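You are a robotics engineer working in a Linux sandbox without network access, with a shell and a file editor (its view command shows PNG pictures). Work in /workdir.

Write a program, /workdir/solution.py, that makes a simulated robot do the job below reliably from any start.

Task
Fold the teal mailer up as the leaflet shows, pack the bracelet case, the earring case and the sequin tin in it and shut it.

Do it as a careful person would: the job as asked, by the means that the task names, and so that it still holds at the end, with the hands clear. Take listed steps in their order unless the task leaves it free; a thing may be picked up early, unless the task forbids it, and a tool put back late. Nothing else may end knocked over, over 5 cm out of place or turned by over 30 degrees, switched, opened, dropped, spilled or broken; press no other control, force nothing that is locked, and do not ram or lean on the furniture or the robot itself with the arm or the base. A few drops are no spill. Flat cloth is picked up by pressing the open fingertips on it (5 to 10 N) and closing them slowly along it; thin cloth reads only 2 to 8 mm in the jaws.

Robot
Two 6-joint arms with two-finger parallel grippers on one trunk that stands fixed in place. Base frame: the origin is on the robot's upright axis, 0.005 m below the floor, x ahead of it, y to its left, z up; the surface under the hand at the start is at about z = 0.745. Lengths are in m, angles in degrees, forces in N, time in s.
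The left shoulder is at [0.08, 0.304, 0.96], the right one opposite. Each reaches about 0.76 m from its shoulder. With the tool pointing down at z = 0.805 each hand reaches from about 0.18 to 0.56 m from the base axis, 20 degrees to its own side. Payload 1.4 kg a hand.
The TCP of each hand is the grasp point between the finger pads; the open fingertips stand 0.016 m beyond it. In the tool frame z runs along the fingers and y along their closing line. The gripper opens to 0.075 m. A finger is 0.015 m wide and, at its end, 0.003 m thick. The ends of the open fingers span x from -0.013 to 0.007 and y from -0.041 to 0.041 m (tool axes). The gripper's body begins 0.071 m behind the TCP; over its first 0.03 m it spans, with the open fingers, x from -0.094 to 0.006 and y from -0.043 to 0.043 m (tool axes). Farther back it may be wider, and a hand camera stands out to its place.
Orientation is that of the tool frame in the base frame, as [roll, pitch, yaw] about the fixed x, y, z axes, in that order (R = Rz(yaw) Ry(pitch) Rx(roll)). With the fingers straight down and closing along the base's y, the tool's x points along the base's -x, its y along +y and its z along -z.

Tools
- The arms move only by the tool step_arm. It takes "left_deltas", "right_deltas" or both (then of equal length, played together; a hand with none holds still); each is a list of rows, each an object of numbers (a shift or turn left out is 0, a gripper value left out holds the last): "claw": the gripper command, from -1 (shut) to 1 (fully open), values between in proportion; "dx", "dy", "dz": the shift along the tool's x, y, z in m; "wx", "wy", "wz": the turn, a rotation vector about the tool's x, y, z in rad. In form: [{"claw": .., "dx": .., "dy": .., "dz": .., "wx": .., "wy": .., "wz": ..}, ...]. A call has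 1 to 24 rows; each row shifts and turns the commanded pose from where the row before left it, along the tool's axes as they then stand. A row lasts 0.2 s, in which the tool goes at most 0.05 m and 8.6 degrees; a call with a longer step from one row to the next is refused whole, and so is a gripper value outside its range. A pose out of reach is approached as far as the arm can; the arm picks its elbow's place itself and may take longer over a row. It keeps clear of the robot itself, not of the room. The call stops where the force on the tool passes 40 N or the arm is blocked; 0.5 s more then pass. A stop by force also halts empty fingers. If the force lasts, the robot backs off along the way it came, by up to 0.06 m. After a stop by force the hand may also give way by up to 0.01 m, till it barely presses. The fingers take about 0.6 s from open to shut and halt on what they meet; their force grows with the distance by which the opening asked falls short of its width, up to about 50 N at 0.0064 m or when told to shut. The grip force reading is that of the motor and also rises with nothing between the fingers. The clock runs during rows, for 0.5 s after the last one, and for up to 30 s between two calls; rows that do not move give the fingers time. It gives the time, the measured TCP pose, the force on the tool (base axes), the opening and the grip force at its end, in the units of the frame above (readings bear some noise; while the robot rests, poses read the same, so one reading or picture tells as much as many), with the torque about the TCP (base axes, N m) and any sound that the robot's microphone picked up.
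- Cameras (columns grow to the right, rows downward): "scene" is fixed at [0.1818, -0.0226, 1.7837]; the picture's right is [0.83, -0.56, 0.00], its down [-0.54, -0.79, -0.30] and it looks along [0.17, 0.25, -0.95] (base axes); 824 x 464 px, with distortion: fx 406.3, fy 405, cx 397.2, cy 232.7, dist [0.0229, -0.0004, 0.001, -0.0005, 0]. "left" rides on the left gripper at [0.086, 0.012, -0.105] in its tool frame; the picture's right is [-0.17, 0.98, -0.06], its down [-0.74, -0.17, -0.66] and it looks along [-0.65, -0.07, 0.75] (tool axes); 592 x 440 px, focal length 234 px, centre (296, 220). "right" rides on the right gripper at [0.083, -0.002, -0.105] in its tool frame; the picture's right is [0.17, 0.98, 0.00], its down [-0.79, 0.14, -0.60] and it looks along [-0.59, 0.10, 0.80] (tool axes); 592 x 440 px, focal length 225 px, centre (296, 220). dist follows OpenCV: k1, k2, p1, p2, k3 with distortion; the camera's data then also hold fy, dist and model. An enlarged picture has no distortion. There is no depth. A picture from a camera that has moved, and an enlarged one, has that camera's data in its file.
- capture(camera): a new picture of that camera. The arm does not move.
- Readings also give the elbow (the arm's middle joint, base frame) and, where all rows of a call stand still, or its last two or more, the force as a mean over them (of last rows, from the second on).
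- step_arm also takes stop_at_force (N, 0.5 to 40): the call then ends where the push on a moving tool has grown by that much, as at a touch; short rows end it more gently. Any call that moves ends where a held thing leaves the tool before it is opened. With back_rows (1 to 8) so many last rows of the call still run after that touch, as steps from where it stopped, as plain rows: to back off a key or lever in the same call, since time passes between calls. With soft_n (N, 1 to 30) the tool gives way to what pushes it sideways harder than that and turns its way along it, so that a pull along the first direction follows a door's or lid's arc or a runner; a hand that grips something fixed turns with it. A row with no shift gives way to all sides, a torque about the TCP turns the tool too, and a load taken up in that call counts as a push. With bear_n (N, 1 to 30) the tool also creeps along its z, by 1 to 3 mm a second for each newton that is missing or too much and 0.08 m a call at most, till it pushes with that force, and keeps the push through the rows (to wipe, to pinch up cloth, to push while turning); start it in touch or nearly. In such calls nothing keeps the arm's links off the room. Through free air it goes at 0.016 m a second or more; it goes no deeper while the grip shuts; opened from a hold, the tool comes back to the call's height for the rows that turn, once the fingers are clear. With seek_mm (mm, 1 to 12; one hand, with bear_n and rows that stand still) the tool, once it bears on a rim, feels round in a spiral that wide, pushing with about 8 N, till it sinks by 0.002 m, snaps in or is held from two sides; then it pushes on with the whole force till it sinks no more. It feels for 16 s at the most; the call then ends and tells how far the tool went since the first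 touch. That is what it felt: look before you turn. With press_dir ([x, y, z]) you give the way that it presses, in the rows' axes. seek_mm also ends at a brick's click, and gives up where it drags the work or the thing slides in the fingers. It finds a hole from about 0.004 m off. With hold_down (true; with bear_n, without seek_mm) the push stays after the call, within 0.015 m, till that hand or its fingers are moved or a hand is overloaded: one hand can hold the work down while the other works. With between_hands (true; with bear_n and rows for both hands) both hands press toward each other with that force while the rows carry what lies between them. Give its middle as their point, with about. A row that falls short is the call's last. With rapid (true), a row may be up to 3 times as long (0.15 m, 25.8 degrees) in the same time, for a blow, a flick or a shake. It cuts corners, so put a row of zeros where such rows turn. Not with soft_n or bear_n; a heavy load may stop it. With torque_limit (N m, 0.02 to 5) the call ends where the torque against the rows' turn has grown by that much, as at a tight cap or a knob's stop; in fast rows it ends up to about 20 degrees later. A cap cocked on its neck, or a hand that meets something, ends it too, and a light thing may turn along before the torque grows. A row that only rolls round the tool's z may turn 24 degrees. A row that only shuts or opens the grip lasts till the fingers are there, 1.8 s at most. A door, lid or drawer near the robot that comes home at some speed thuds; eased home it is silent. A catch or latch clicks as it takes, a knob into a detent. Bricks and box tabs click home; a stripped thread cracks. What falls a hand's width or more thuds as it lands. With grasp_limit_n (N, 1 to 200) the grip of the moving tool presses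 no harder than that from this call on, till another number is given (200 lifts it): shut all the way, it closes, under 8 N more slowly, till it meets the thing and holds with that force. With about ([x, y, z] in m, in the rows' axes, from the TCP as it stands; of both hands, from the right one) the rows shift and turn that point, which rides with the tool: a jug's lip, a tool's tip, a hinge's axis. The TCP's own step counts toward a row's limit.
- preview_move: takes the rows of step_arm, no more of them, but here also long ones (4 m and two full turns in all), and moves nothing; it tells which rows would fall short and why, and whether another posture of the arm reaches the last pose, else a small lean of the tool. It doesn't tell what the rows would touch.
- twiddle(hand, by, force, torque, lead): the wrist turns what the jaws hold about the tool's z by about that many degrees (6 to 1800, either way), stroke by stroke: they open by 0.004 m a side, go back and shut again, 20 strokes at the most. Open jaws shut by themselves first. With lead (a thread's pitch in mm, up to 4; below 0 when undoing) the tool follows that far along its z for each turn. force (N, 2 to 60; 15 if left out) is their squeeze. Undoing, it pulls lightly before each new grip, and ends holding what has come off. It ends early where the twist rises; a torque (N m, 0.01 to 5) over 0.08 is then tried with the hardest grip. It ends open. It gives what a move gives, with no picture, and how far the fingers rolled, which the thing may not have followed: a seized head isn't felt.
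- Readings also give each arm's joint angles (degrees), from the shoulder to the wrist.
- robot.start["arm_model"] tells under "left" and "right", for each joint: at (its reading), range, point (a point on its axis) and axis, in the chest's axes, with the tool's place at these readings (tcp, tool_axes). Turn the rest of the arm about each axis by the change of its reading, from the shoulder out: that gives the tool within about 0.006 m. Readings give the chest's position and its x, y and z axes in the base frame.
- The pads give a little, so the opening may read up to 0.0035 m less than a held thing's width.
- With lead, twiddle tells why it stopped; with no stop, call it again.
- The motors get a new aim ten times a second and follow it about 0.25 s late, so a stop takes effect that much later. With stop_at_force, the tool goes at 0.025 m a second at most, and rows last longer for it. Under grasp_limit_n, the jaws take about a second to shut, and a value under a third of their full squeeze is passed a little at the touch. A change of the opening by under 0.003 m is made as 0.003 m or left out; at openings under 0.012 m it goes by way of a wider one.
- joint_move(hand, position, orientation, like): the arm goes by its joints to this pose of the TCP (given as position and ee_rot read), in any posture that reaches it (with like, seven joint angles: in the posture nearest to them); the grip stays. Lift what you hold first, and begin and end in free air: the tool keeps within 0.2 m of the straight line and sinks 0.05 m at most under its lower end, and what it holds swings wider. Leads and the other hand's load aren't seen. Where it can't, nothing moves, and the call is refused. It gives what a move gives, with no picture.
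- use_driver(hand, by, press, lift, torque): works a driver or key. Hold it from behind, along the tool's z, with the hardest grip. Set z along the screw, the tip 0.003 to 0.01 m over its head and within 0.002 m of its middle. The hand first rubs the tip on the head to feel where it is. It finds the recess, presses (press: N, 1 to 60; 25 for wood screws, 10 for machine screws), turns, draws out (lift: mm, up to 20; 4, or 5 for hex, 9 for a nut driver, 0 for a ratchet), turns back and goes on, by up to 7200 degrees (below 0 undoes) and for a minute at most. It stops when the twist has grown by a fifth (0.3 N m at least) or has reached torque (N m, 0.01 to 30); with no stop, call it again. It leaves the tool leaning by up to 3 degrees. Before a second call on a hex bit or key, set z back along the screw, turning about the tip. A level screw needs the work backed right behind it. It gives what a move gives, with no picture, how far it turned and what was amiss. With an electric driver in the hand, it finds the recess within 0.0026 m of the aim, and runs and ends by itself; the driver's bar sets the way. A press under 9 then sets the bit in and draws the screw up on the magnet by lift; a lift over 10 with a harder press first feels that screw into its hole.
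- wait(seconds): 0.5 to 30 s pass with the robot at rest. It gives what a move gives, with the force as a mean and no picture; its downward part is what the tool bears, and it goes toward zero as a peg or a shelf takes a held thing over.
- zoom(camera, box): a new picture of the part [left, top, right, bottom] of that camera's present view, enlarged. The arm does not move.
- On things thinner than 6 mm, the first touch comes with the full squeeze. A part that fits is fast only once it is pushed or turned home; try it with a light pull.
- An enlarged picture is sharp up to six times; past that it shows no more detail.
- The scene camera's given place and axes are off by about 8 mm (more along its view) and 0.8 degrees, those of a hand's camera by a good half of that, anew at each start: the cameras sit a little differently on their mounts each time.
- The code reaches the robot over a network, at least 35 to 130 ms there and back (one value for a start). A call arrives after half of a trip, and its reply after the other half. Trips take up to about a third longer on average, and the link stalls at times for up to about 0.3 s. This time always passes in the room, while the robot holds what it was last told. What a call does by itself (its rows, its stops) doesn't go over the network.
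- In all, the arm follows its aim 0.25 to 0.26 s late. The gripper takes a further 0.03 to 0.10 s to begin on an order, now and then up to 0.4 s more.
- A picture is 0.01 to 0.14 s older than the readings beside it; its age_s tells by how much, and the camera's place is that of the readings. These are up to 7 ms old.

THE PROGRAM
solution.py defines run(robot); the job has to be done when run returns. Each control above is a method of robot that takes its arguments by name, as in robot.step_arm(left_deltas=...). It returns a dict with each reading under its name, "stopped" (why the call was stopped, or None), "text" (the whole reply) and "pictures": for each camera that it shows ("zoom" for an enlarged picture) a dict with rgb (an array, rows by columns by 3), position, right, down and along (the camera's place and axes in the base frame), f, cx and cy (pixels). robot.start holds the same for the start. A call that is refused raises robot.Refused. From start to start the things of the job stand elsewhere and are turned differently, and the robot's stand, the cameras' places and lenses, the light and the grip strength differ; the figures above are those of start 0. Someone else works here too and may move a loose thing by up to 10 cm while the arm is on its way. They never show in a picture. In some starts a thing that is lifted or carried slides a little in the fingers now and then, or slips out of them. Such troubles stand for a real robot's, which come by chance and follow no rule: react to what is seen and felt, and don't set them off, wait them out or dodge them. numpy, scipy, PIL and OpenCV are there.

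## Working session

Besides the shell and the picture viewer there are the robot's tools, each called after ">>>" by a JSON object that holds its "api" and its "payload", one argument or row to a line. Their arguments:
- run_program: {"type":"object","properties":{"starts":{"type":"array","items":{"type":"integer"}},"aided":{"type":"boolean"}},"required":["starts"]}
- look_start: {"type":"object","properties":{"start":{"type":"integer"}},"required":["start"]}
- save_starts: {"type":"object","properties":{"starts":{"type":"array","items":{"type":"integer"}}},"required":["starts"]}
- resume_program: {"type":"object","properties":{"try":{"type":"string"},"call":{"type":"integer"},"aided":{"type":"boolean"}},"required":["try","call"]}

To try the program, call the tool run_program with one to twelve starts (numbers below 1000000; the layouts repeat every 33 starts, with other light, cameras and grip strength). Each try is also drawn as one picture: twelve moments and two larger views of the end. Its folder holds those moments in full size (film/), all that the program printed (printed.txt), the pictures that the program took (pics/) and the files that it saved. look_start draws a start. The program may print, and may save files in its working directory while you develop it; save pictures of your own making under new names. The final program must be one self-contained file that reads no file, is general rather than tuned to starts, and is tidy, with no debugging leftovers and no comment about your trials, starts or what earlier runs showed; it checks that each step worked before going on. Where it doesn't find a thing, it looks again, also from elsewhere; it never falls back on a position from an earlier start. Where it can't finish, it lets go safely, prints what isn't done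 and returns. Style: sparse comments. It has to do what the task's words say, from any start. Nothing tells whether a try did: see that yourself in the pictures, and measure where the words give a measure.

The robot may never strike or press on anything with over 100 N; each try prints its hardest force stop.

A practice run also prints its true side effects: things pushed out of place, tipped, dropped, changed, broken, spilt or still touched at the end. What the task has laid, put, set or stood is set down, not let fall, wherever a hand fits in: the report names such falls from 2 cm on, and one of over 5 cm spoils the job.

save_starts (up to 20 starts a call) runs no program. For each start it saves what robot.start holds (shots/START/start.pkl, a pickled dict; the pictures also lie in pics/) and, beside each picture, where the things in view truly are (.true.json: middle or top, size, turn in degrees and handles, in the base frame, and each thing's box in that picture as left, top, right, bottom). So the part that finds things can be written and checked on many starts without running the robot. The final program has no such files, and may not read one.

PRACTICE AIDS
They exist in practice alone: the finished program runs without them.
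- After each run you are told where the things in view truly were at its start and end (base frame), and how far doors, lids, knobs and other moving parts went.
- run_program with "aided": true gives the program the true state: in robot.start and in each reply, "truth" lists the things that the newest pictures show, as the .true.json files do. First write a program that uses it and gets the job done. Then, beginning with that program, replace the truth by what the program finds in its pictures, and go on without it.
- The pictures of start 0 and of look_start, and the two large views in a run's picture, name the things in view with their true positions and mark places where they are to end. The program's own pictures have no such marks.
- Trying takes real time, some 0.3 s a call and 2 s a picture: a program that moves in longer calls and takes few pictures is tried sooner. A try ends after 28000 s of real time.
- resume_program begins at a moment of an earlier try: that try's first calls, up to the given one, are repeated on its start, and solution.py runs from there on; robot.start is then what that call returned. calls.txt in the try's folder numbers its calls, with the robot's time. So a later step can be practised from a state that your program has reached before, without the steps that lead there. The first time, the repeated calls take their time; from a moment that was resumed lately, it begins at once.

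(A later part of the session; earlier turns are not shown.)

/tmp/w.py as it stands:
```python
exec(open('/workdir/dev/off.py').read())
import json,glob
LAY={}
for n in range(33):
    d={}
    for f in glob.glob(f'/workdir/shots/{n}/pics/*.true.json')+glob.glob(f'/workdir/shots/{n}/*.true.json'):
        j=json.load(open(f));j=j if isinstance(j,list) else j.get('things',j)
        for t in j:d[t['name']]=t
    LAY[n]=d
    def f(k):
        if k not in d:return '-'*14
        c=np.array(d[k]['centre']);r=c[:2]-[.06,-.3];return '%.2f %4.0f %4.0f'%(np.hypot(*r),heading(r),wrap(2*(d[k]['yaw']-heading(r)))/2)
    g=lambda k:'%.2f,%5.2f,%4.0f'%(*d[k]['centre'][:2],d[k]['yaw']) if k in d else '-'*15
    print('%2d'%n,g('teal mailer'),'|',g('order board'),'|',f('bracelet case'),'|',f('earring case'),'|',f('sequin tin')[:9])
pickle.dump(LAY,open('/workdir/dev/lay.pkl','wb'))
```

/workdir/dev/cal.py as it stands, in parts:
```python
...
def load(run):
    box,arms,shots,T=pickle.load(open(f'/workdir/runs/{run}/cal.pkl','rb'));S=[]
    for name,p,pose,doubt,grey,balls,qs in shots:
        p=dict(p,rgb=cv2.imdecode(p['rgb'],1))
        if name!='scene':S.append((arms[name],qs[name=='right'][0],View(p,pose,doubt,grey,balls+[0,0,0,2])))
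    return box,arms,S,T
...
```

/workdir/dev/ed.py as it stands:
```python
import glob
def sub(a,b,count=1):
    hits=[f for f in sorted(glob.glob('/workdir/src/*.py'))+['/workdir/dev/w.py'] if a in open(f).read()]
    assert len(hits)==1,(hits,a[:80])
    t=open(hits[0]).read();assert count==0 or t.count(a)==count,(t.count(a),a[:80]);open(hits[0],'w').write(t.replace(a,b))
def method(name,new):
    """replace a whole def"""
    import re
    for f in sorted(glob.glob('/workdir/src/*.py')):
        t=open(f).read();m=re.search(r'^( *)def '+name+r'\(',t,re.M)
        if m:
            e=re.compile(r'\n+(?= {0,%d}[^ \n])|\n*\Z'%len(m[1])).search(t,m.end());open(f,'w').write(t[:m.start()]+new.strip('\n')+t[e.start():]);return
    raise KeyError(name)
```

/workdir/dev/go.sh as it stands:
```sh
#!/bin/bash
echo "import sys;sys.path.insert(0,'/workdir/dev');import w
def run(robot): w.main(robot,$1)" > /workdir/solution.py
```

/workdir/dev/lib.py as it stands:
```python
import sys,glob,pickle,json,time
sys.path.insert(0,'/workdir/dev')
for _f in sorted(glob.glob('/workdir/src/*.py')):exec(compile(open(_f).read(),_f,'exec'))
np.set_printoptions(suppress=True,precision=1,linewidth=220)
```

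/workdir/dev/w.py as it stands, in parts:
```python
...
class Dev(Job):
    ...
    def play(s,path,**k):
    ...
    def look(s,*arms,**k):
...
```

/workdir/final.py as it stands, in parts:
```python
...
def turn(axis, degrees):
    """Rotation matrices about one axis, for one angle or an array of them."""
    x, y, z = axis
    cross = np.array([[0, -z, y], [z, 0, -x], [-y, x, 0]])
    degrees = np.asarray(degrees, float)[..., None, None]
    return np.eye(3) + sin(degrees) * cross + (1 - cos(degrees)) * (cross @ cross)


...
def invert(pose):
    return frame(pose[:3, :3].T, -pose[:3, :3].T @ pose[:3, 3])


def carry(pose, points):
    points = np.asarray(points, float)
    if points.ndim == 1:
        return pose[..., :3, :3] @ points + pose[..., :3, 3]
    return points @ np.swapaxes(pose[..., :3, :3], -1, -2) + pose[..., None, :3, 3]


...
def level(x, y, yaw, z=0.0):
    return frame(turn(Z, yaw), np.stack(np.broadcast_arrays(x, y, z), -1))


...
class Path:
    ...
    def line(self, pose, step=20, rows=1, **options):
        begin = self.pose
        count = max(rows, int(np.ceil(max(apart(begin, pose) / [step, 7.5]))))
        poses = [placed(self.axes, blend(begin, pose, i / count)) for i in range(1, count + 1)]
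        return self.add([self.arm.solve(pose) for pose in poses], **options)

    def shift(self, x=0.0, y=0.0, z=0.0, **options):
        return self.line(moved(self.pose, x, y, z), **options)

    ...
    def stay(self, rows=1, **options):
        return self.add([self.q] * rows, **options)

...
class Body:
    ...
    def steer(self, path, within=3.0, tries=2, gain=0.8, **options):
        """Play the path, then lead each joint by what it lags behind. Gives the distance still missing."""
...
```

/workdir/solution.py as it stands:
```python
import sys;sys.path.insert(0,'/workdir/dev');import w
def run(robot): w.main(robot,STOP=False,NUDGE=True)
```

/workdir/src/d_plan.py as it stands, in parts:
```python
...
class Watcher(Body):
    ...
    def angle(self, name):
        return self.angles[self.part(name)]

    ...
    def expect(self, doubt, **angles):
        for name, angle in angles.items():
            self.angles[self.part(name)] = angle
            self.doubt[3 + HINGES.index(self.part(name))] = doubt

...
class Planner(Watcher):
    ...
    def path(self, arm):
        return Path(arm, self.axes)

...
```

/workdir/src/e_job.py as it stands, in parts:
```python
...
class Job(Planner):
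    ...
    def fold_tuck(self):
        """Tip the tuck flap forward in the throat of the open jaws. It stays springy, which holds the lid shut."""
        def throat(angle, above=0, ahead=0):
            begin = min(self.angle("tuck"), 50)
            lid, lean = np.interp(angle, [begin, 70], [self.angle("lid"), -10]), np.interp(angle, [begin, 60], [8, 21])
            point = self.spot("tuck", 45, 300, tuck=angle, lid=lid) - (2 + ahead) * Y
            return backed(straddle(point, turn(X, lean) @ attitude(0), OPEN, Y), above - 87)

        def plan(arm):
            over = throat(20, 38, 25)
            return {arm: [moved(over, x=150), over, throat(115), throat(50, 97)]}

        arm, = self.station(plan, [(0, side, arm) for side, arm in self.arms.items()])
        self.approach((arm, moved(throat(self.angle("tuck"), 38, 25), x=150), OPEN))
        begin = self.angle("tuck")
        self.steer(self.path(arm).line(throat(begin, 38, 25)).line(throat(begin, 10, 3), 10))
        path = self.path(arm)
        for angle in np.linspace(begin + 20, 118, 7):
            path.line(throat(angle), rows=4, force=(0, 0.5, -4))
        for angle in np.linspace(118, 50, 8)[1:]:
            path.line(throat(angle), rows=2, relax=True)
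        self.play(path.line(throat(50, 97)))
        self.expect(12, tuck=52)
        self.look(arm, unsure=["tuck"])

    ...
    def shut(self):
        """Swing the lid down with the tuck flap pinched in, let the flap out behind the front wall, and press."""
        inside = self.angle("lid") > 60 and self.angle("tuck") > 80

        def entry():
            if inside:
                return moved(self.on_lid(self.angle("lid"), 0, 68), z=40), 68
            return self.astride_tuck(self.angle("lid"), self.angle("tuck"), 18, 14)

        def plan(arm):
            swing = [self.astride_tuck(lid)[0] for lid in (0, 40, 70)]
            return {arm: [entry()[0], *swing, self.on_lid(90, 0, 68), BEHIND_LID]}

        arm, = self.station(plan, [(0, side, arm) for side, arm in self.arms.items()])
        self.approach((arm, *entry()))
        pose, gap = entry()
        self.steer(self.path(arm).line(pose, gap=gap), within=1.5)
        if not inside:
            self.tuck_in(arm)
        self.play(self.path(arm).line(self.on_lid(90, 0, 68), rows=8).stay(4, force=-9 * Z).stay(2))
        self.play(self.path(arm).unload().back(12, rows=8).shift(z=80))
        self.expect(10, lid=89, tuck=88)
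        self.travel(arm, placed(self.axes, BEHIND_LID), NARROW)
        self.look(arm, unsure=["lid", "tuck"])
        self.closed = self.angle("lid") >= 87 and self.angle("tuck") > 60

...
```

```bash
cd /workdir && cat > /tmp/e.py <<'EOF'
exec(open('/workdir/dev/ed.py').read())
sub('''self.angle("lid") >= 87 and self.angle("tuck") > 60''','''self.angle("lid") >= 87''')
sub('''        self.steer(self.path(arm).line(throat(begin, 38, 25)).line(throat(begin, 10, 3), 10))
''','''        if self.angle("lid") + begin < 1:
            self.play(self.path(arm).line(throat(begin, 38, 25)).shift(y=-135).stay(3).shift(y=105))
            self.expect(8, lid=-8)
            self.look(arm)
        self.steer(self.path(arm).line(throat(begin, 38, 25)).line(throat(begin, 10, 3), 10))
''')
EOF
python3 /tmp/e.py; bash dev/go.sh "ck='124_start43/ck21.pkl',STOP=False,TRACE=['fold_tuck'],CAM='own zoom'"; sed -n 1,106p dev/w.py | cut -c1-220
```

```text
"""Development wrapper: logging, truth, dumps, checkpoints."""
import os,traceback
exec(open('/workdir/dev/lib.py').read())
from devkit import log,Spy,truthline
LONG={'front':'front wall','back':'back wall','lid':'lid','tuck':'tuck flap'}
for _s in SIGN:
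    for k,v in {'front ear':'front ear','back ear':'back ear','outer':'outer wall','top':'wall top','inner':'inner wall','wing':'lid wing'}.items():LONG[f'{_s} {k}']=f'{_s} {v}'
from devkit import SHORT
JL=open('joints.txt','w')
class Dev(Job):
    TRUTH=False;DUMP=True;STOP=True;TRACE=();CAM='zoom'
    def play(s,path,**k):
        super().play(path,**k);fn=[f.name for f in traceback.extract_stack()];a=path.arm
        print(json.dumps([s.robot.n,a.name,[f for f in fn if f not in('play','steer','follow')][-1]]+[np.round(x,2).tolist() for x in(a.goal,a.q,a.slack,a.load,path.rows[-1][0]-path.rows[max(-2,-len(path.rows))][0],s.rep
        if set(fn)&set(s.TRACE) and 'travel' not in fn:
            a=path.arm
            T={}
            for c in s.CAM.split():
                if c=='zoom':Job.scene_view(s,carry(s.box,skin(s.angles)))
                else:s.robot.capture(camera={'own':a.name,'other':s.other(a).name}.get(c,c))
                T|={t['name']:t for t in s.robot.last['truth']}
            B=s.true_box(T['teal mailer']) if 'teal mailer' in T else s.box
            log(f'    ~{s.robot.n}',[f for f in fn if f not in('play','steer','follow')][-1],a.name[0],carry(invert(B@s.mirror),a.tip()[:3,3]).round().astype(int),'lag',((a.tip()-a.tip(a.goal))[:3,3]@s.axes[:3,:3]).round
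    def fresh(s):
        return {t['name']:t for r in s.seen for t in r.get('truth') or []}
    def hand_view(s,*a,**k):
        v=super().hand_view(*a,**k);s.keep(v,a[0].name);return v
    def scene_view(s,*a,**k):
        v=super().scene_view(*a,**k);s.keep(v,'scene');return v
    def keep(s,v,name):
        s.seen.append({'truth':s.robot.last.get('truth')});p=dict(v.picture);p['rgb']=cv2.imencode('.png',p['rgb'])[1]
        s.shots.append((name,p,v.pose,v.doubt[::3],s.greys[name],s.robot_balls(0),[(a.q,s.opening(a)) for a in s.arms.values()]))
    def dump(s,kind,**k):
        if s.DUMP:pickle.dump(dict(k,shots=s.shots,truth=s.fresh(),step=s.step,side=s.side,shift=s.shift),open(f'{kind}_{s.robot.n:04d}.pkl','wb'))
    def true_box(s,t):return s.shift@level(*np.array(t['centre'][:2])*1e3,t['yaw'],s.z0)
    def survey(s):
        s.seen,s.shots=[],[];super().survey();T=s.fresh()
        if T:
            t=T['teal mailer'];s.z0=t['centre'][2]*1e3
            yaw=heading(np.subtract(T['teal mailer right wall top']['centre'],T['teal mailer left wall top']['centre']))
            s.shift=s.box@invert(level(*np.array(t['centre'][:2])*1e3,yaw,s.z0));log('  box err',s.box[:3,3]-np.array(t['centre'])*1e3,round(wrap(place_of(s.box)[2]-yaw),2),t['foot_top_z'])
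        log('  box',place_of(s.box),'edge %d %.2f'%s.room.edge,'things',[n[:3] for n in s.things]);s.dump('survey',box=s.box)
    def calibrate(s,S):
        if s.DUMP:pickle.dump((s.box,s.arms,s.shots,s.fresh()),open('cal.pkl','wb'))
        e={a:a.eye for a in s.arms.values()};super().calibrate(S);S=s.sight(S)
        E=np.array([(invert(a.tip(q))@s.box@c@invert(a.eye))[:3,3] for a,q,c in S])
        log('  cal',len(S),E.std(0),*[x for a in e for x in(a.offset,(a.eye-e[a])[:3,3])])
    def look(s,*arms,**k):
        s.seen,s.shots=[],[];prior=(s.box,dict(s.angles),s.doubt.copy());
        try:fit=super().look(*arms,**k)
        finally:T=s.fresh();s.dump('look',prior=prior,drift=s.drift.copy(),unsure=k.get('unsure',()))
        o=f'  #{s.robot.n} '+(truthline(T.values()) if T else '%d,%d y%d '%tuple(place_of(s.box))+' '.join(f'{SHORT[LONG[n]]}={a:.0f}' for n,a in s.angles.items() if abs(a)>2))+f' |{fit.matched},{fit.share:.2f}'
        if 'teal mailer' in T:
            B=s.true_box(T['teal mailer']);e=place_of(invert(B)@s.box);o+=' e%.0f,%.0f,%.0f'%tuple(e)
            if s.TRUTH and (np.abs(e)>[3,3,1.5]).any():s.box=B;o+='!'
        for n in HINGES:
            t=T.get('teal mailer '+LONG[n])
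            if t and 'now' in t:
                if abs(s.angles[n]-t['now'])>3.5 and not(n.split()[0] in s.latched and s.locked(n.split()[0]) and 'wing' not in n):o+=f" {SHORT[LONG[n]]}{s.angles[n]-t['now']:+.0f}"
                if s.TRUTH:s.angles[n]=t['now']
        log(o);return fit
    def note_thing(s,name,views,*a):
        ok=super().note_thing(name,views,*a);t=s.robot.truth.get(name)
        if s.step>0:
            s.shots=s.shots[-len(views):];s.dump('thing',name=name,box=s.box)
            if t and ok:
                e=place_of(invert(s.shift@level(*np.array(t['centre'][:2])*1e3,t['yaw']))@s.things[name]);p=THINGS[name][2];e[2]=(e[2]+p/2)%p-p/2;log('  thing',name,e)
        return ok
    def pack(s,name):
        super().pack(name);t=s.robot.truth.get(name)
        if t:log('  ',name,carry(invert(s.true_box(s.robot.truth['teal mailer']))@s.shift,np.array(t['centre'])*1e3),'tilt',t['tilt'])
    def report_grip(s,arm,lean,width):
        P=invert(s.axes)@arm.tip();log('   probe %.1f: +%.1f f%.0f dz%.1f Fz%.0f'%(lean,s.opening(arm)-width,s.reply[arm.name+'_finger_force'],abs(P[2,1])*70,s.reply[arm.name+'_force'][2]))
    def report(s,staying,best,stages,arguments):
        f=lambda A:','.join(str(getattr(a,'name',[a])[0]) for a in A if np.ndim(a)==0 and not callable(a))
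        if stages:log('  station %.0f>%.0f'%(staying,best),*[g.args[0].name[0].upper()+'%d,%d,%d'%tuple(place_of(g.args[-1][-1])) for g in stages])
        else:log('  station %.0f'%staying,s.side[0],f(arguments))
    def station(s,plan,variants,home=HOME,**k):
        A=super().station(plan,variants,home,**k);P={a:placed(s.mirror,np.array(k)) for a,k in plan(*A).items()};B=s.box[None]
        c=[s.crowding(B)[0],s.strain(P,B)[0],s.risk(P,B)[0]]
        if sum(c)>10:
            card=cKDTree(carry(s.box,skin(s.angles)));W=[a.balls(a.inverse(s.box@p),40) for a,p in P.items()];o=''
            low=lambda n,x,t:f' {n}{x.min():.0f}@{[int(i) for i in np.unravel_index(x.argmin(),x.shape)]}' if x.min()<t else ''
            for (a,p),b in zip(P.items(),W):o+=' '+a.name[0]+':'+low('ease',a.ease(s.box@p),4)+low('room',clearance(s.room.obstacles,b,RADII),10)+low('card',clearance(card,b,RADII)[:,LINKS],7)+low('edge',s.room.depth((s.
            if len(W)==2:o+=low('arms',np.minimum(spacing(W[0],W[1][:1]),spacing(W[1][:1],W[0]))[:,LINKS],14)
            log('    crowd,strain,risk',np.int32(c),o)
        return A
    TRIES=0
    def attempt(s,name,work,done,hinges):
        if not s.TRIES:return super().attempt(name,work,done,hinges)
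        for _ in range(s.TRIES):
            work()
            if done():return True
    def recover(s,h):
        e=sys.exc_info()[1]
        if s.STOP:raise
        log('  TROUBLE',repr(e),'<'.join(f'{f.name}:{f.lineno}' for f in traceback.extract_tb(e.__traceback__)[::-1][:5]));super().recover(h)
    def save(s):
        r=s.robot;s.robot=None;s.seen,s.shots=[],[];pickle.dump((r.n,r.truth,s.__dict__),open(f'ck{s.step:02d}.pkl','wb'));s.robot=r
def main(robot,ck=None,until=99,cls=Dev,only=None,**flags):
    for k,v in flags.items():setattr(cls,k,v)
    if ck:
        job=cls.__new__(cls);n,T,job.__dict__=pickle.load(open('/workdir/runs/'+ck,'rb'));job.robot=Spy(robot,n);job.robot.truth=T
        for a in job.arms.values():a.__class__=Arm
        for k,v in dict(packer=None,right_limit=-348,failed=[],chosen=None,seated=set(),towable=job.step>2).items():job.__dict__.setdefault(k,v)
        if int(ck[:3])<111 and job.step>=14:job.step+=2
```

>>> {"api": "resume_program", "payload": {
  "try": "124_start43",
  "call": 766,
  "aided": true
}}

```text
start 43: the program ran to its end; ended at 1527 s after 68 calls; force stops 0; side effects: none; picture: runs/125_start43/film.png
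truly, at the start (base frame, m): teal mailer middle [0.418, 0.217, 0.735], turned -80.0 degrees; bracelet case middle [0.507, -0.218, 0.751], turned 131.0 degrees; teal mailer inside top [0.422, 0.217, 0.737], turned -80.0 degrees; earring case middle [0.461, -0.131, 0.751], turned 104.0 degrees; sequin tin middle [0.406, -0.085, 0.751], turned 108.0 degrees; order board middle [0.464, -0.162, 0.738], turned -142.0 degrees; teal mailer right front ear middle [0.349, 0.08, 0.735], turned to -0.0 degrees (shut 90.0, open 0.0); teal mailer right inner wall middle [0.452, 0.021, 0.735], turned to 0.0 degrees (shut 90.0, open 0.0); teal mailer front wall middle [0.327, 0.201, 0.735], turned to 0.0 degrees (shut 90.0, open 0.0); teal mailer right wall top middle [0.446, 0.054, 0.735], turned to 0.0 degrees (shut 90.0, open 0.0); teal mailer right outer wall middle [0.44, 0.089, 0.735], turned to 0.0 degrees (shut 90.0, open 0.0); teal mailer left front ear middle [0.307, 0.322, 0.735], turned to -0.0 degrees (shut 90.0, open 0.0); teal mailer left outer wall middle [0.396, 0.345, 0.735], turned to 0.0 degrees (shut 90.0, open 0.0); teal mailer back wall middle [0.51, 0.233, 0.735], turned to -0.0 degrees (shut 90.0, open 0.0); teal mailer right back ear middle [0.529, 0.112, 0.735], turned to 0.0 degrees (shut 90.0, open 0.0); teal mailer left wall top middle [0.39, 0.379, 0.735], turned to 0.0 degrees (shut 90.0, open 0.0)
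truly, at the end (base frame, m): teal mailer middle [0.385, 0.157, 0.735], turned -82.0 degrees; bracelet case middle [0.403, 0.134, 0.745], turned -75.0 degrees; teal mailer inside top [0.389, 0.158, 0.737], turned -82.0 degrees; earring case middle [0.359, 0.089, 0.745], turned -172.0 degrees; sequin tin middle [0.358, 0.14, 0.745], turned 127.0 degrees; order board middle [0.463, -0.171, 0.738], turned -140.0 degrees; teal mailer left lid wing middle [0.436, 0.251, 0.863], turned to 93.2 degrees (shut 90.0, open 0.0); teal mailer left wall top middle [0.373, 0.252, 0.798], turned to 89.5 degrees (shut 90.0, open 0.0); teal mailer left outer wall middle [0.372, 0.255, 0.767], turned to 89.6 degrees (shut 90.0, open 0.0); teal mailer left inner wall middle [0.373, 0.248, 0.767], turned to 89.8 degrees (shut 90.0, open 0.0); teal mailer left back ear middle [0.406, 0.256, 0.765], turned to 89.5 degrees (shut 90.0, open 0.0); teal mailer tuck flap middle [0.474, 0.169, 0.93], turned to 61.7 degrees (shut 90.0, open 0.0)
truly, parts that move: teal mailer right front ear turns from 90 (shut) to 0 (open) degrees: -0 at the start, -29.2 to 152.8 on the way, 89.5 at the end; teal mailer right inner wall turns from 90 (shut) to 0 (open) degrees: 0 at the start, -1.9 to 120.4 on the way, 91.4 at the end; teal mailer front wall turns from 90 (shut) to 0 (open) degrees: 0 at the start, 0 to 149.2 on the way, 89.6 at the end; teal mailer right wall top turns from 90 (shut) to 0 (open) degrees: 0 at the start, -1.5 to 100.9 on the way, 87.9 at the end; teal mailer right outer wall turns from 90 (shut) to 0 (open) degrees: 0 at the start, 0 to 90.4 on the way, 89.6 at the end; teal mailer left front ear turns from 90 (shut) to 0 (open) degrees: -0 at the start, -29.2 to 155.1 on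 the way, 89.5 at the end; teal mailer left outer wall turns from 90 (shut) to 0 (open) degrees: 0 at the start, -0.1 to 90.4 on the way, 89.6 at the end; teal mailer back wall turns from 90 (shut) to 0 (open) degrees: -0 at the start, -0.4 to 154.5 on the way, 90 at the end
```

```bash
cd /workdir && cat runs/125_start43/log.txt | cut -c1-220; ls runs/125_start43/pics | head -40
```

```text
[21] fold the tuck flap #766 t=0 real=0
  station 1 l l
  #769 424,147,735 y-75 B=90 F=89 L=-23 Lbe=90 Lfe=90 Li=90 Lo=90 Lt=90 Lw=93 Rw=93 T=16 |416,0.89 e-1,0,0
    ~772 fold_tuck l [ 35 140 184] lag [ 1 -3 -1] g75 F [ 4 -8 -3] 391,133,735 y-68 B=91 L=-22 Lbe=90 Li=90 Lo=90 Lt=90 Lw=93 Rbe=90 Rt=88 Rw=93 T=16
  #774 391,133,735 y-68 B=91 L=-22 Lbe=90 Li=90 Lo=90 Lt=90 Lw=93 Rbe=90 Rt=88 Rw=93 T=16 |460,0.89 e-1,1,0
    ~777 fold_tuck l [ 44 152 161] lag [-1  0  2] g75 F [ 6 -8 -3] 392,134,735 y-68 B=90 L=-30 Lbe=90 Li=90 Lo=90 Lt=90 Lw=93 Rbe=90 Rt=88 Rw=93 T=16
    ~781 fold_tuck l [ 49  93 244] lag [ 0 -2 -1] g75 F [ 3 -3 -3] 389,128,735 y-67 B=90 L=-26 Lbe=90 Lfe=90 Li=90 Lo=90 Lt=90 Lw=93 Rt=88 Rw=93 T=30
  #785 389,128,735 y-67 B=90 L=-26 Lbe=90 Lfe=90 Li=90 Lo=90 Lt=90 Lw=93 Rfe=90 Rt=88 Rw=93 T=30 |628,0.88 e0,-1,0
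  station 11>7 L386,159,-84
  #788 389,128,735 y-67 B=90 F=89 L=-26 Lbe=90 Lfe=90 Li=90 Lo=90 Lt=90 Lw=93 Rfe=90 Rt=88 |490,0.82 e-0,-1,0
    ~791 take_front l [-40 -62  72] lag [ 0  0 -1] g32 F [0 1 2] 389,128,735 y-67 B=90 F=89 Lbe=90 Lfe=90 Li=90 Lo=90 Lt=90 Lw=93 Rfe=90 Ri=91 Rt=88
    ~794 take_front l [-41 -61  38] lag [-1  0 -1] g32 F [-1  0  2] 389,128,735 y-67 B=90 F=89 Lbe=90 Lfe=90 Li=90 Lo=90 Lt=90 Rfe=90 Ri=91 Ro=90 Rt=88
    ~797 clamp l [-41 -62  36] lag [-1  0 -1] g2 F [3 1 4] 389,128,735 y-67 B=90 F=90 Lbe=90 Lfe=90 Li=90 Lo=90 Lt=90 Rfe=90 Ri=91 Ro=90 Rt=88
    ~800 tow l [-40 -61  37] lag [-2 -2 -1] g2 F [ 3  1 -2] 385,164,735 y-85 B=90 F=90 Lbe=90 Lfe=90 Li=90 Lo=90 Lt=90 Rfe=90 Ri=91 Ro=90 Rt=88
    ~803 tow l [-41 -61  38] lag [-2  0  0] g2 F [-2 -2 -2] 387,163,737 y-85 t1 B=90 F=90 Lbe=90 Lfe=90 Li=90 Lo=90 Lt=90 Rfe=90 Ri=91 Ro=90 Rt=88
    ~806 leave_front l [-43 -59  87] lag [-1  1 -2] g32 F [ 0  0 -2] 387,163,735 y-85 B=90 F=90 L=-24 Lbe=90 Lfe=90 Li=90 Lo=90 Lt=90 Lw=93 Rfe=90 Rt=88
  #808 387,163,735 y-85 B=90 F=90 L=-24 Lbe=90 Lfe=90 Li=90 Lo=90 Lt=90 Lw=93 Rfe=90 Rt=88 |445,0.85 e-1,1,0
  station 2 l l
  #811 387,163,735 y-85 B=90 F=90 L=-24 Lbe=90 Lfe=90 Li=90 Lo=90 Lt=90 Lw=93 Rw=93 T=30 |402,0.91 e-1,2,-0 T-5
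    ~814 fold_tuck l [ 46 155 158] lag [0 0 2] g75 F [ 1 -6 -1] 388,163,737 y-85 t2 B=90 L=-30 Lbe=90 Li=90 Lo=90 Lt=90 Lw=93 Rbe=90 Rt=88 Rw=93 T=30
    ~818 fold_tuck l [ 50 101 242] lag [ 3 -3 -3] g75 F [ 1  0 -3] 384,158,735 y-83 B=90 L=-24 Lbe=90 Lfe=90 Li=90 Lo=90 Lt=90 Lw=93 Rt=88 Rw=93 T=37
  #821 384,158,735 y-83 B=90 L=-24 Lbe=90 Lfe=90 Li=90 Lo=90 Lt=90 Lw=93 Rt=88 Rw=93 T=37 |670,0.92 e1,1,0
  station 5 l l
  #824 384,158,735 y-83 B=90 F=90 L=-24 Lbe=90 Lfe=90 Li=90 Lo=90 Lt=90 Lw=93 Rw=93 T=37 |485,0.90 e-1,1,0
    ~827 fold_tuck l [ 47 141 155] lag [ 1 -2  0] g75 F [ 3 -6 -1] 385,158,735 y-83 B=90 L=-26 Lbe=90 Li=90 Lo=90 Lt=90 Lw=93 Rbe=90 Rt=88 Rw=93 T=37
    ~831 fold_tuck l [ 46 102 243] lag [ 0 -2 -1] g75 F [ 1  0 -2] 385,157,735 y-82 B=90 L=-22 Lbe=90 Lfe=90 Li=90 Lo=90 Lt=90 Lw=93 Rt=88 Rw=93 T=62
  #834 385,157,735 y-82 B=90 L=-22 Lbe=90 Lfe=90 Li=90 Lo=90 Lt=90 Lw=93 Rt=88 Rw=93 T=62 |775,0.92 e1,1,-1
[22] shut the lid #834 t=1527 real=177
FAIL AttributeError("'Dev' object has no attribute 'closed'") <lambda>:853<attempt:881<attempt:90<main:114
STOPPED at 22 shut the lid
825_zoom.json
825_zoom.png
827_left.json
827_left.png
828_zoom.json
828_zoom.png
830_left.json
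830_left.png
831_zoom.json
831_zoom.png
832_left.json
832_left.png
833_zoom.json
833_zoom.png
835_left.json
835_left.png
836_zoom.json
836_zoom.png
839_left.json
839_left.png
840_zoom.json
840_zoom.png
841_left.json
841_left.png
844_zoom.json
844_zoom.png
847_left.json
847_left.png
848_zoom.json
848_zoom.png
850_left.json
850_left.png
851_zoom.json
851_zoom.png
853_left.json
853_left.png
854_zoom.json
854_zoom.png
856_left.json
856_left.png
```

```bash
cd /workdir && cat > /tmp/e.py <<'EOF'
exec(open('/workdir/dev/ed.py').read())
sub('''        if self.angle("lid") + begin < 1:
            self.play(self.path(arm).line(throat(begin, 38, 25)).shift(y=-135).stay(3).shift(y=105))
            self.expect(8, lid=-8)
            self.look(arm)
''','')
sub('''            begin = min(self.angle("tuck"), 50)
            lid, lean = np.interp(angle, [begin, 70], [self.angle("lid"), -10]), np.interp(angle, [begin, 60], [8, 21])
''','''            begin, laid_back = min(self.angle("tuck"), 50), min(self.angle("lid") + 11, 0)
            lid = np.interp(angle, [begin, 70], [self.angle("lid"), laid_back - 10])
            lean = laid_back + np.interp(angle, [begin, 60], [8, 21])
''')
sub('''            path.line(throat(angle), rows=4, force=(0, 0.5, -4))
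''','''            path.line(throat(angle), rows=4, force=turn(X, min(self.angle("lid") + 11, 0)) @ [0, 0.5, -4])
''')
sub("seated=set(),towable","seated=set(),closed=False,towable")
EOF
python3 /tmp/e.py; bash dev/go.sh "ck='124_start43/ck21.pkl',STOP=False"
```

```text
(no output)
```

>>> {"api": "resume_program", "payload": {
  "try": "124_start43",
  "call": 766,
  "aided": true
}}

```text
start 43: the program ran to its end; ended at 1747 s after 124 calls; force stops 0; side effects: none; picture: runs/126_start43/film.png
truly, at the start (base frame, m): teal mailer middle [0.418, 0.217, 0.735], turned -80.0 degrees; bracelet case middle [0.507, -0.218, 0.751], turned 131.0 degrees; teal mailer inside top [0.422, 0.217, 0.737], turned -80.0 degrees; earring case middle [0.461, -0.131, 0.751], turned 104.0 degrees; sequin tin middle [0.406, -0.085, 0.751], turned 108.0 degrees; order board middle [0.464, -0.162, 0.738], turned -142.0 degrees; teal mailer right front ear middle [0.349, 0.08, 0.735], turned to -0.0 degrees (shut 90.0, open 0.0); teal mailer right inner wall middle [0.452, 0.021, 0.735], turned to 0.0 degrees (shut 90.0, open 0.0); teal mailer front wall middle [0.327, 0.201, 0.735], turned to 0.0 degrees (shut 90.0, open 0.0); teal mailer right wall top middle [0.446, 0.054, 0.735], turned to 0.0 degrees (shut 90.0, open 0.0); teal mailer right outer wall middle [0.44, 0.089, 0.735], turned to 0.0 degrees (shut 90.0, open 0.0); teal mailer left front ear middle [0.307, 0.322, 0.735], turned to -0.0 degrees (shut 90.0, open 0.0); teal mailer left outer wall middle [0.396, 0.345, 0.735], turned to 0.0 degrees (shut 90.0, open 0.0); teal mailer back wall middle [0.51, 0.233, 0.735], turned to -0.0 degrees (shut 90.0, open 0.0); teal mailer right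 back ear middle [0.529, 0.112, 0.735], turned to 0.0 degrees (shut 90.0, open 0.0); teal mailer left wall top middle [0.39, 0.379, 0.735], turned to 0.0 degrees (shut 90.0, open 0.0)
truly, at the end (base frame, m): teal mailer middle [0.38, 0.217, 0.735], turned -93.0 degrees; teal mailer left wall top middle [0.385, 0.312, 0.798], turned to 89.5 degrees (shut 90.0, open 0.0); teal mailer left lid wing middle [0.384, 0.303, 0.783], turned to 93.2 degrees (shut 90.0, open 0.0); teal mailer left outer wall middle [0.386, 0.315, 0.767], turned to 89.6 degrees (shut 90.0, open 0.0); teal mailer left inner wall middle [0.385, 0.308, 0.767], turned to 89.8 degrees (shut 90.0, open 0.0); order board middle [0.463, -0.171, 0.738], turned -140.0 degrees; teal mailer tuck flap middle [0.323, 0.22, 0.786], turned to 95.3 degrees (shut 90.0, open 0.0); teal mailer lid middle [0.383, 0.217, 0.806], turned to 83.0 degrees (shut 90.0, open 0.0); teal mailer front wall middle [0.318, 0.221, 0.766], turned to 89.6 degrees (shut 90.0, open 0.0); teal mailer back wall middle [0.442, 0.213, 0.767], turned to 89.3 degrees (shut 90.0, open 0.0)
truly, parts that move: teal mailer right front ear turns from 90 (shut) to 0 (open) degrees: -0 at the start, -0 to 89.5 on the way, 89.5 at the end; teal mailer right inner wall turns from 90 (shut) to 0 (open) degrees: 0 at the start, 0 to 91.4 on the way, 91.4 at the end; teal mailer front wall turns from 90 (shut) to 0 (open) degrees: 0 at the start, 0 to 89.7 on the way, 89.6 at the end; teal mailer right wall top turns from 90 (shut) to 0 (open) degrees: 0 at the start, 0 to 88 on the way, 87.9 at the end; teal mailer right outer wall turns from 90 (shut) to 0 (open) degrees: 0 at the start, 0 to 89.6 on the way, 89.6 at the end; teal mailer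 left front ear turns from 90 (shut) to 0 (open) degrees: -0 at the start, -0 to -0 on the way, -0 at the end; teal mailer left outer wall turns from 90 (shut) to 0 (open) degrees: 0 at the start, 0 to 89.6 on the way, 89.6 at the end; teal mailer back wall turns from 90 (shut) to 0 (open) degrees: -0 at the start, -0 to 91.2 on the way, 89.3 at the end
```

```bash
cd /workdir && cat runs/126_start43/log.txt | cut -c1-220
```

```text
[21] fold the tuck flap #766 t=0 real=0
  station 1525>13 L372,216,-92
  #769 424,147,735 y-75 B=90 F=89 L=-23 Lbe=90 Li=90 Lo=90 Lt=90 Lw=93 Rfe=90 Ri=91 Ro=90 Rt=88 |508,0.88 e0,-0,-0
  #777 374,220,735 y-92 B=90 F=90 L=-23 Li=90 Lo=90 Lt=90 Lw=93 Rfe=90 Ri=91 Ro=90 Rt=88 |419,0.86 e-0,-0,-1
  station 3 l l
  #780 374,220,735 y-92 B=90 F=90 L=-23 Li=90 Lo=90 Lt=90 Lw=93 Ri=91 Rt=88 Rw=93 T=16 |530,0.91 e-1,1,-1
  #787 376,220,735 y-93 B=90 F=90 L=-26 Li=90 Lo=90 Lt=90 Lw=93 Ri=91 Rt=88 Rw=93 T=60 |761,0.92 e1,1,-0
[22] shut the lid #787 t=1467 real=77
  station 1 l l
  #791 376,220,735 y-93 B=90 L=-26 Li=90 Lo=90 Lt=90 Lw=93 Ri=91 Ro=90 Rt=88 Rw=93 T=60 |448,0.93 e0,1,-0
  #813 380,217,735 y-93 B=90 F=90 L=82 Li=90 Lo=90 Lt=90 Lw=93 Ri=91 Ro=90 Rt=88 Rw=93 T=96 |765,0.85 e0,-2,-0 T-4
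  station 3 l l
  #816 380,217,735 y-93 B=90 F=90 L=82 Li=90 Lo=90 Lt=90 Lw=93 Ri=91 Rt=88 Rw=93 T=96 |453,0.94 e-0,-1,-1 T-4
  #824 380,217,735 y-93 B=90 F=90 L=83 Li=90 Lo=90 Lt=90 Lw=93 Rbe=90 Ri=91 Rt=88 Rw=94 T=96 |768,0.85 e-0,-1,-0 Rw+4
  station 4 l l
  #827 380,217,735 y-93 B=90 F=90 L=83 Li=90 Lo=90 Lt=90 Lw=93 Ri=91 Rt=88 Rw=94 T=96 |452,0.94 e-1,0,-1 Rw+4
  #835 380,217,735 y-93 B=89 F=90 L=83 Li=90 Lo=90 Lt=90 Lw=93 Rbe=90 Ri=91 Rt=88 Rw=94 T=95 |786,0.85 e0,-1,-0 Rw+9
  station 7 l l
  #838 380,217,735 y-93 B=89 F=90 L=83 Li=90 Lo=90 Lt=90 Lw=93 Ri=91 Rt=88 Rw=94 T=95 |458,0.93 e-1,0,-1 Rw+10
  #846 380,217,735 y-93 B=89 F=90 L=83 Lbe=90 Li=90 Lo=90 Lt=90 Lw=93 Rbe=90 Rt=88 Rw=94 T=95 |782,0.85 e-0,-1,-0 Rw+17
  station 9 l l
  #849 380,217,735 y-93 B=89 F=90 L=83 Li=90 Lo=90 Lt=90 Lw=93 Ri=91 Rt=88 Rw=94 T=95 |468,0.94 e-0,0,-1 Rw+18
  #857 380,217,735 y-93 B=89 F=90 L=83 Lbe=90 Li=90 Lo=90 Lt=90 Lw=93 Rbe=90 Rt=88 Rw=94 T=95 |779,0.85 e0,-0,-0 Rw+26
  station 10 l l
  #860 380,217,735 y-93 B=89 F=90 L=83 Li=90 Lo=90 Lt=90 Lw=93 Ri=91 Rt=88 Rw=94 T=95 |449,0.93 e-1,-0,-1 Rw+28
  #868 380,217,735 y-93 B=89 F=90 L=83 Lbe=90 Li=90 Lo=90 Lt=90 Lw=93 Rbe=90 Rt=88 Rw=94 T=95 |816,0.84 e-1,-0,-0 Rw+32
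  station 12 l l
  #871 380,217,735 y-93 B=89 F=90 L=83 Li=90 Lo=90 Lt=90 Lw=93 Ri=91 Rt=88 Rw=94 T=95 |452,0.94 e-1,1,-1 Rw+34
  #879 380,217,735 y-93 B=89 F=90 L=83 Lbe=90 Li=90 Lo=90 Lt=90 Lw=93 Rbe=90 Rt=88 Rw=94 T=95 |815,0.84 e-1,-0,-0 Rw+39
  station 14 l l
  #882 380,217,735 y-93 B=89 F=90 L=83 Li=90 Lo=90 Lt=90 Lw=93 Ri=91 Rt=88 Rw=94 T=95 |495,0.93 e-1,0,-1 Rw+40
  #890 380,217,735 y-93 B=89 F=90 L=83 Li=90 Lo=90 Lt=90 Lw=93 Rbe=90 Ri=91 Rt=88 Rw=94 T=95 |812,0.85 e-0,-1,-0 T+22 Rw+51
STOPPED at 22 shut the lid
```

```bash
cd /workdir && ls runs/126_start43 | head -8; grep -n "tuck\|lid" runs/126_start43/printed.txt | head -5; awk '$1>="#791" && $1<="#826"' runs/126_start43/trace.txt | cut -c1-200 | head -50; head -3 runs/126_start43/trace.txt
```

```text
calls.pkl
calls.txt
ck21.pkl
ck22.pkl
film
film.png
joints.txt
log.txt
#791 376,220,735 y-93 B=90 L=-26 Li=90 Lo=90 Lt=90 Lw=93 Ri=91 Ro=90 Rt=88 Rw=93 T=60
#792 376,220,735 y-93 B=90 L=-26 Li=90 Lo=90 Lt=90 Lw=93 Ri=91 Ro=90 Rt=88 Rw=93 T=60
#793 376,220,735 y-93 B=90 L=-26 Li=90 Lo=90 Lt=90 Lw=93 Ri=91 Ro=90 Rt=88 Rw=93 T=60
#794 376,220,735 y-93 B=90 L=-24 Li=90 Lo=90 Lt=90 Lw=93 Ri=91 Ro=90 Rt=88 Rw=93 T=82
#795 376,220,735 y-93 B=90 L=-19 Li=90 Lo=90 Lt=90 Lw=93 Ri=91 Ro=90 Rt=88 Rw=93 T=91
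#796 376,220,735 y-93 B=90 F=90 L=-16 Li=90 Lo=90 Lt=90 Lw=93 Ri=91 Rt=88 Rw=93 T=106
#797 376,220,735 y-93 B=90 F=90 L=-15 Li=90 Lo=90 Lt=90 Lw=93 Ri=91 Rt=88 Rw=93 T=115
#798 376,220,735 y-93 B=90 F=90 L=-15 Li=90 Lo=90 Lt=90 Lw=93 Ri=91 Rt=88 Rw=93 T=119
#799 376,220,735 y-93 B=90 F=90 L=-15 Li=90 Lo=90 Lt=90 Lw=93 Ri=91 Rt=88 Rw=93 T=120
#800 376,220,735 y-93 B=90 F=90 L=-1 Li=90 Lo=90 Lt=90 Lw=93 Ri=91 Rt=88 Rw=93 T=120
#801 376,220,735 y-93 B=90 F=90 L=13 Li=90 Lo=90 Lt=90 Lw=93 Ri=91 Rt=88 Rw=93 T=121
#802 376,220,735 y-93 B=90 F=90 L=25 Li=90 Lo=90 Lt=90 Lw=93 Ri=91 Rt=88 Rw=93 T=117
#803 376,220,735 y-93 B=90 F=90 L=33 Li=90 Lo=90 Lt=90 Lw=93 Ri=91 Rt=88 Rw=93 T=118
#804 378,220,735 y-93 B=91 F=90 L=39 Li=90 Lo=90 Lt=90 Lw=93 Ri=91 Rt=88 Rw=93 T=125
#805 378,220,735 y-93 B=91 F=90 L=50 Li=90 Lo=90 Lt=90 Lw=93 Ri=91 Rt=88 Rw=93 T=125
#806 380,219,735 y-93 B=91 F=90 L=70 Li=90 Lo=90 Lt=90 Lw=93 Ri=91 Rt=88 Rw=93 T=120
#807 380,217,735 y-93 B=91 F=90 L=71 Li=90 Lo=90 Lt=90 Lw=93 Ri=91 Rt=88 Rw=93 T=103
#808 380,217,735 y-93 B=90 F=90 L=82 Li=90 Lo=90 Lt=90 Lw=93 Ri=91 Rt=88 Rw=93 T=96
#809 380,217,735 y-93 B=90 F=90 L=82 Li=90 Lo=90 Lt=90 Lw=93 Ri=91 Rt=88 Rw=93 T=96
#810 380,217,735 y-93 B=90 L=82 Li=90 Lo=90 Lt=90 Lw=93 Ri=91 Ro=90 Rt=88 Rw=93 T=96
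#811 380,217,735 y-93 B=90 L=82 Li=90 Lo=90 Lt=90 Lw=93 Ri=91 Ro=90 Rt=88 Rw=93 T=96
#812 380,217,735 y-93 B=90 F=90 L=82 Li=90 Lo=90 Lt=90 Lw=93 T=96
#813 380,217,735 y-93 B=90 F=90 L=82 Li=90 Lo=90 Lt=90 Lw=93 T=96
#814 380,217,735 y-93 B=90 F=90 L=82 Li=90 Lo=90 Lt=90 Lw=93 Ri=91 Rt=88 Rw=93 T=96
#815 380,217,735 y-93 B=90 F=90 L=82 Li=90 Lo=90 Lt=90 Lw=93 Ri=91 Rt=88 Rw=93 T=96
#816 380,217,735 y-93 B=90 F=90 L=82 Li=90 Lo=90 Lt=90 Lw=93 Ri=91 Rt=88 Rw=93 T=96
#817 380,217,735 y-93 B=90 F=90 L=82 Li=90 Lo=90 Lt=90 Lw=93 Ri=91 Rt=88 Rw=93 T=96
#818 380,217,735 y-93 B=90 F=90 L=82 Li=90 Lo=90 Lt=90 Lw=93 Ri=91 Rt=88 Rw=93 T=96
#819 380,217,735 y-93 B=90 F=90 L=83 Li=90 Lo=90 Lt=90 Lw=93 Ri=91 Rt=88 Rw=93 T=95
#820 380,217,735 y-93 B=90 F=90 L=83 Li=90 Lo=90 Lt=90 Lw=93 Ri=91 Rt=88 Rw=94 T=96
#821 380,217,735 y-93 B=90 L=83 Li=90 Lo=90 Lt=90 Lw=93 Rbe=90 Ri=91 Rt=88 Rw=94 T=96
#822 380,217,735 y-93 B=90 L=83 Li=90 Lo=90 Lt=90 Lw=93 Rbe=90 Ri=91 Rt=88 Rw=94 T=96
#823 380,217,735 y-93 B=90 F=90 L=83 Li=90 Lo=90 Lt=90 Lw=93 T=96
#824 380,217,735 y-93 B=90 F=90 L=83 Li=90 Lo=90 Lt=90 Lw=93 T=96
#825 380,217,735 y-93 B=90 F=90 L=83 Li=90 Lo=90 Lt=90 Lw=93 Ri=91 Rt=88 Rw=94 T=96
#826 380,217,735 y-93 B=90 F=90 L=83 Li=90 Lo=90 Lt=90 Lw=93 Ri=91 Rt=88 Rw=94 T=96
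#767 424,147,735 y-75 B=90 F=89 L=-23 Lbe=90 Li=90 Lo=90 Lt=90 Lw=93 Rfe=90 Ri=91 Rt=88
#768 424,147,735 y-75 B=90 F=89 L=-23 Lbe=90 Li=90 Lo=90 Lt=90 Lw=93 Rfe=90 Ri=91 Rt=88
#769 424,147,735 y-75 B=90 F=89 L=-23 Li=90 Lo=90 Lt=90 Lw=93 Rfe=90 Ri=91 Ro=90 Rt=88
```

```bash
cd /workdir; cat > dev/items.py <<'EOF'
exec(open('/workdir/dev/lib.py').read())
for d in sorted(glob.glob(f'runs/{sys.argv[1]}_*')):
    first={};last={}
    for f in sorted(glob.glob(d+'/look_*.pkl'))[-40:]:
        D=pickle.load(open(f,'rb'));T=D['truth']
        if D['step']<19 or 'teal mailer' not in T:continue
        B=level(*np.array(T['teal mailer']['centre'][:2])*1e3,T['teal mailer']['yaw'])
        for n in THINGS:
            if n in T:p=carry(invert(B),np.array(T[n]['centre'])*1e3)[:2].round().astype(int).tolist();first.setdefault(n,p);last[n]=p
    print(d[5:],*[f'{n[:3]} {first.get(n)}>{last.get(n)}' for n in THINGS])
EOF
python3 dev/items.py 124; python3 dev/items.py 123
```

```text
124_start103 bra [-3, 34]>[-3, 32] ear [-32, -22]>[-32, -23] seq [32, -20]>[33, -23]
124_start33 bra [3, 34]>[3, 33] ear [-33, -20]>[-32, -21] seq [32, -18]>[33, -18]
124_start35 bra [0, 33]>[0, 32] ear [32, -15]>[33, -16] seq [-31, -19]>[-32, -21]
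124_start36 bra [-7, 34]>[-7, 33] ear [31, -16]>[31, -17] seq [-33, -20]>[-34, -21]
124_start38 bra [-1, 30]>[-1, 29] ear [35, -22]>[36, -24] seq [-33, -22]>[-33, -24]
124_start39 bra [-1, 32]>[-1, 32] ear [33, -21]>[33, -21] seq [-33, -21]>[-34, -20]
124_start40 bra [-5, 35]>[-6, 34] ear [33, -20]>[32, -21] seq [-29, -19]>[-31, -20]
124_start41 bra [-3, 34]>[-3, 32] ear [-28, -24]>[-29, -25] seq [35, -21]>[34, -23]
124_start43 bra [1, 31]>[21, 40] ear [33, -22]>[65, -5] seq [-33, -19]>[8, -3]
124_start54 bra [-1, 30]>[-1, 28] ear [36, -18]>[37, -20] seq [-30, -19]>[-28, -22]
124_start61 bra [1, 33]>[1, 32] ear [30, -18]>[30, -20] seq [-31, -19]>[-31, -21]
124_start63 bra [-2, 34]>[-2, 33] ear [-28, -20]>[-29, -22] seq [34, -23]>[34, -24]
123_start28 bra None>None ear None>None seq None>None
```

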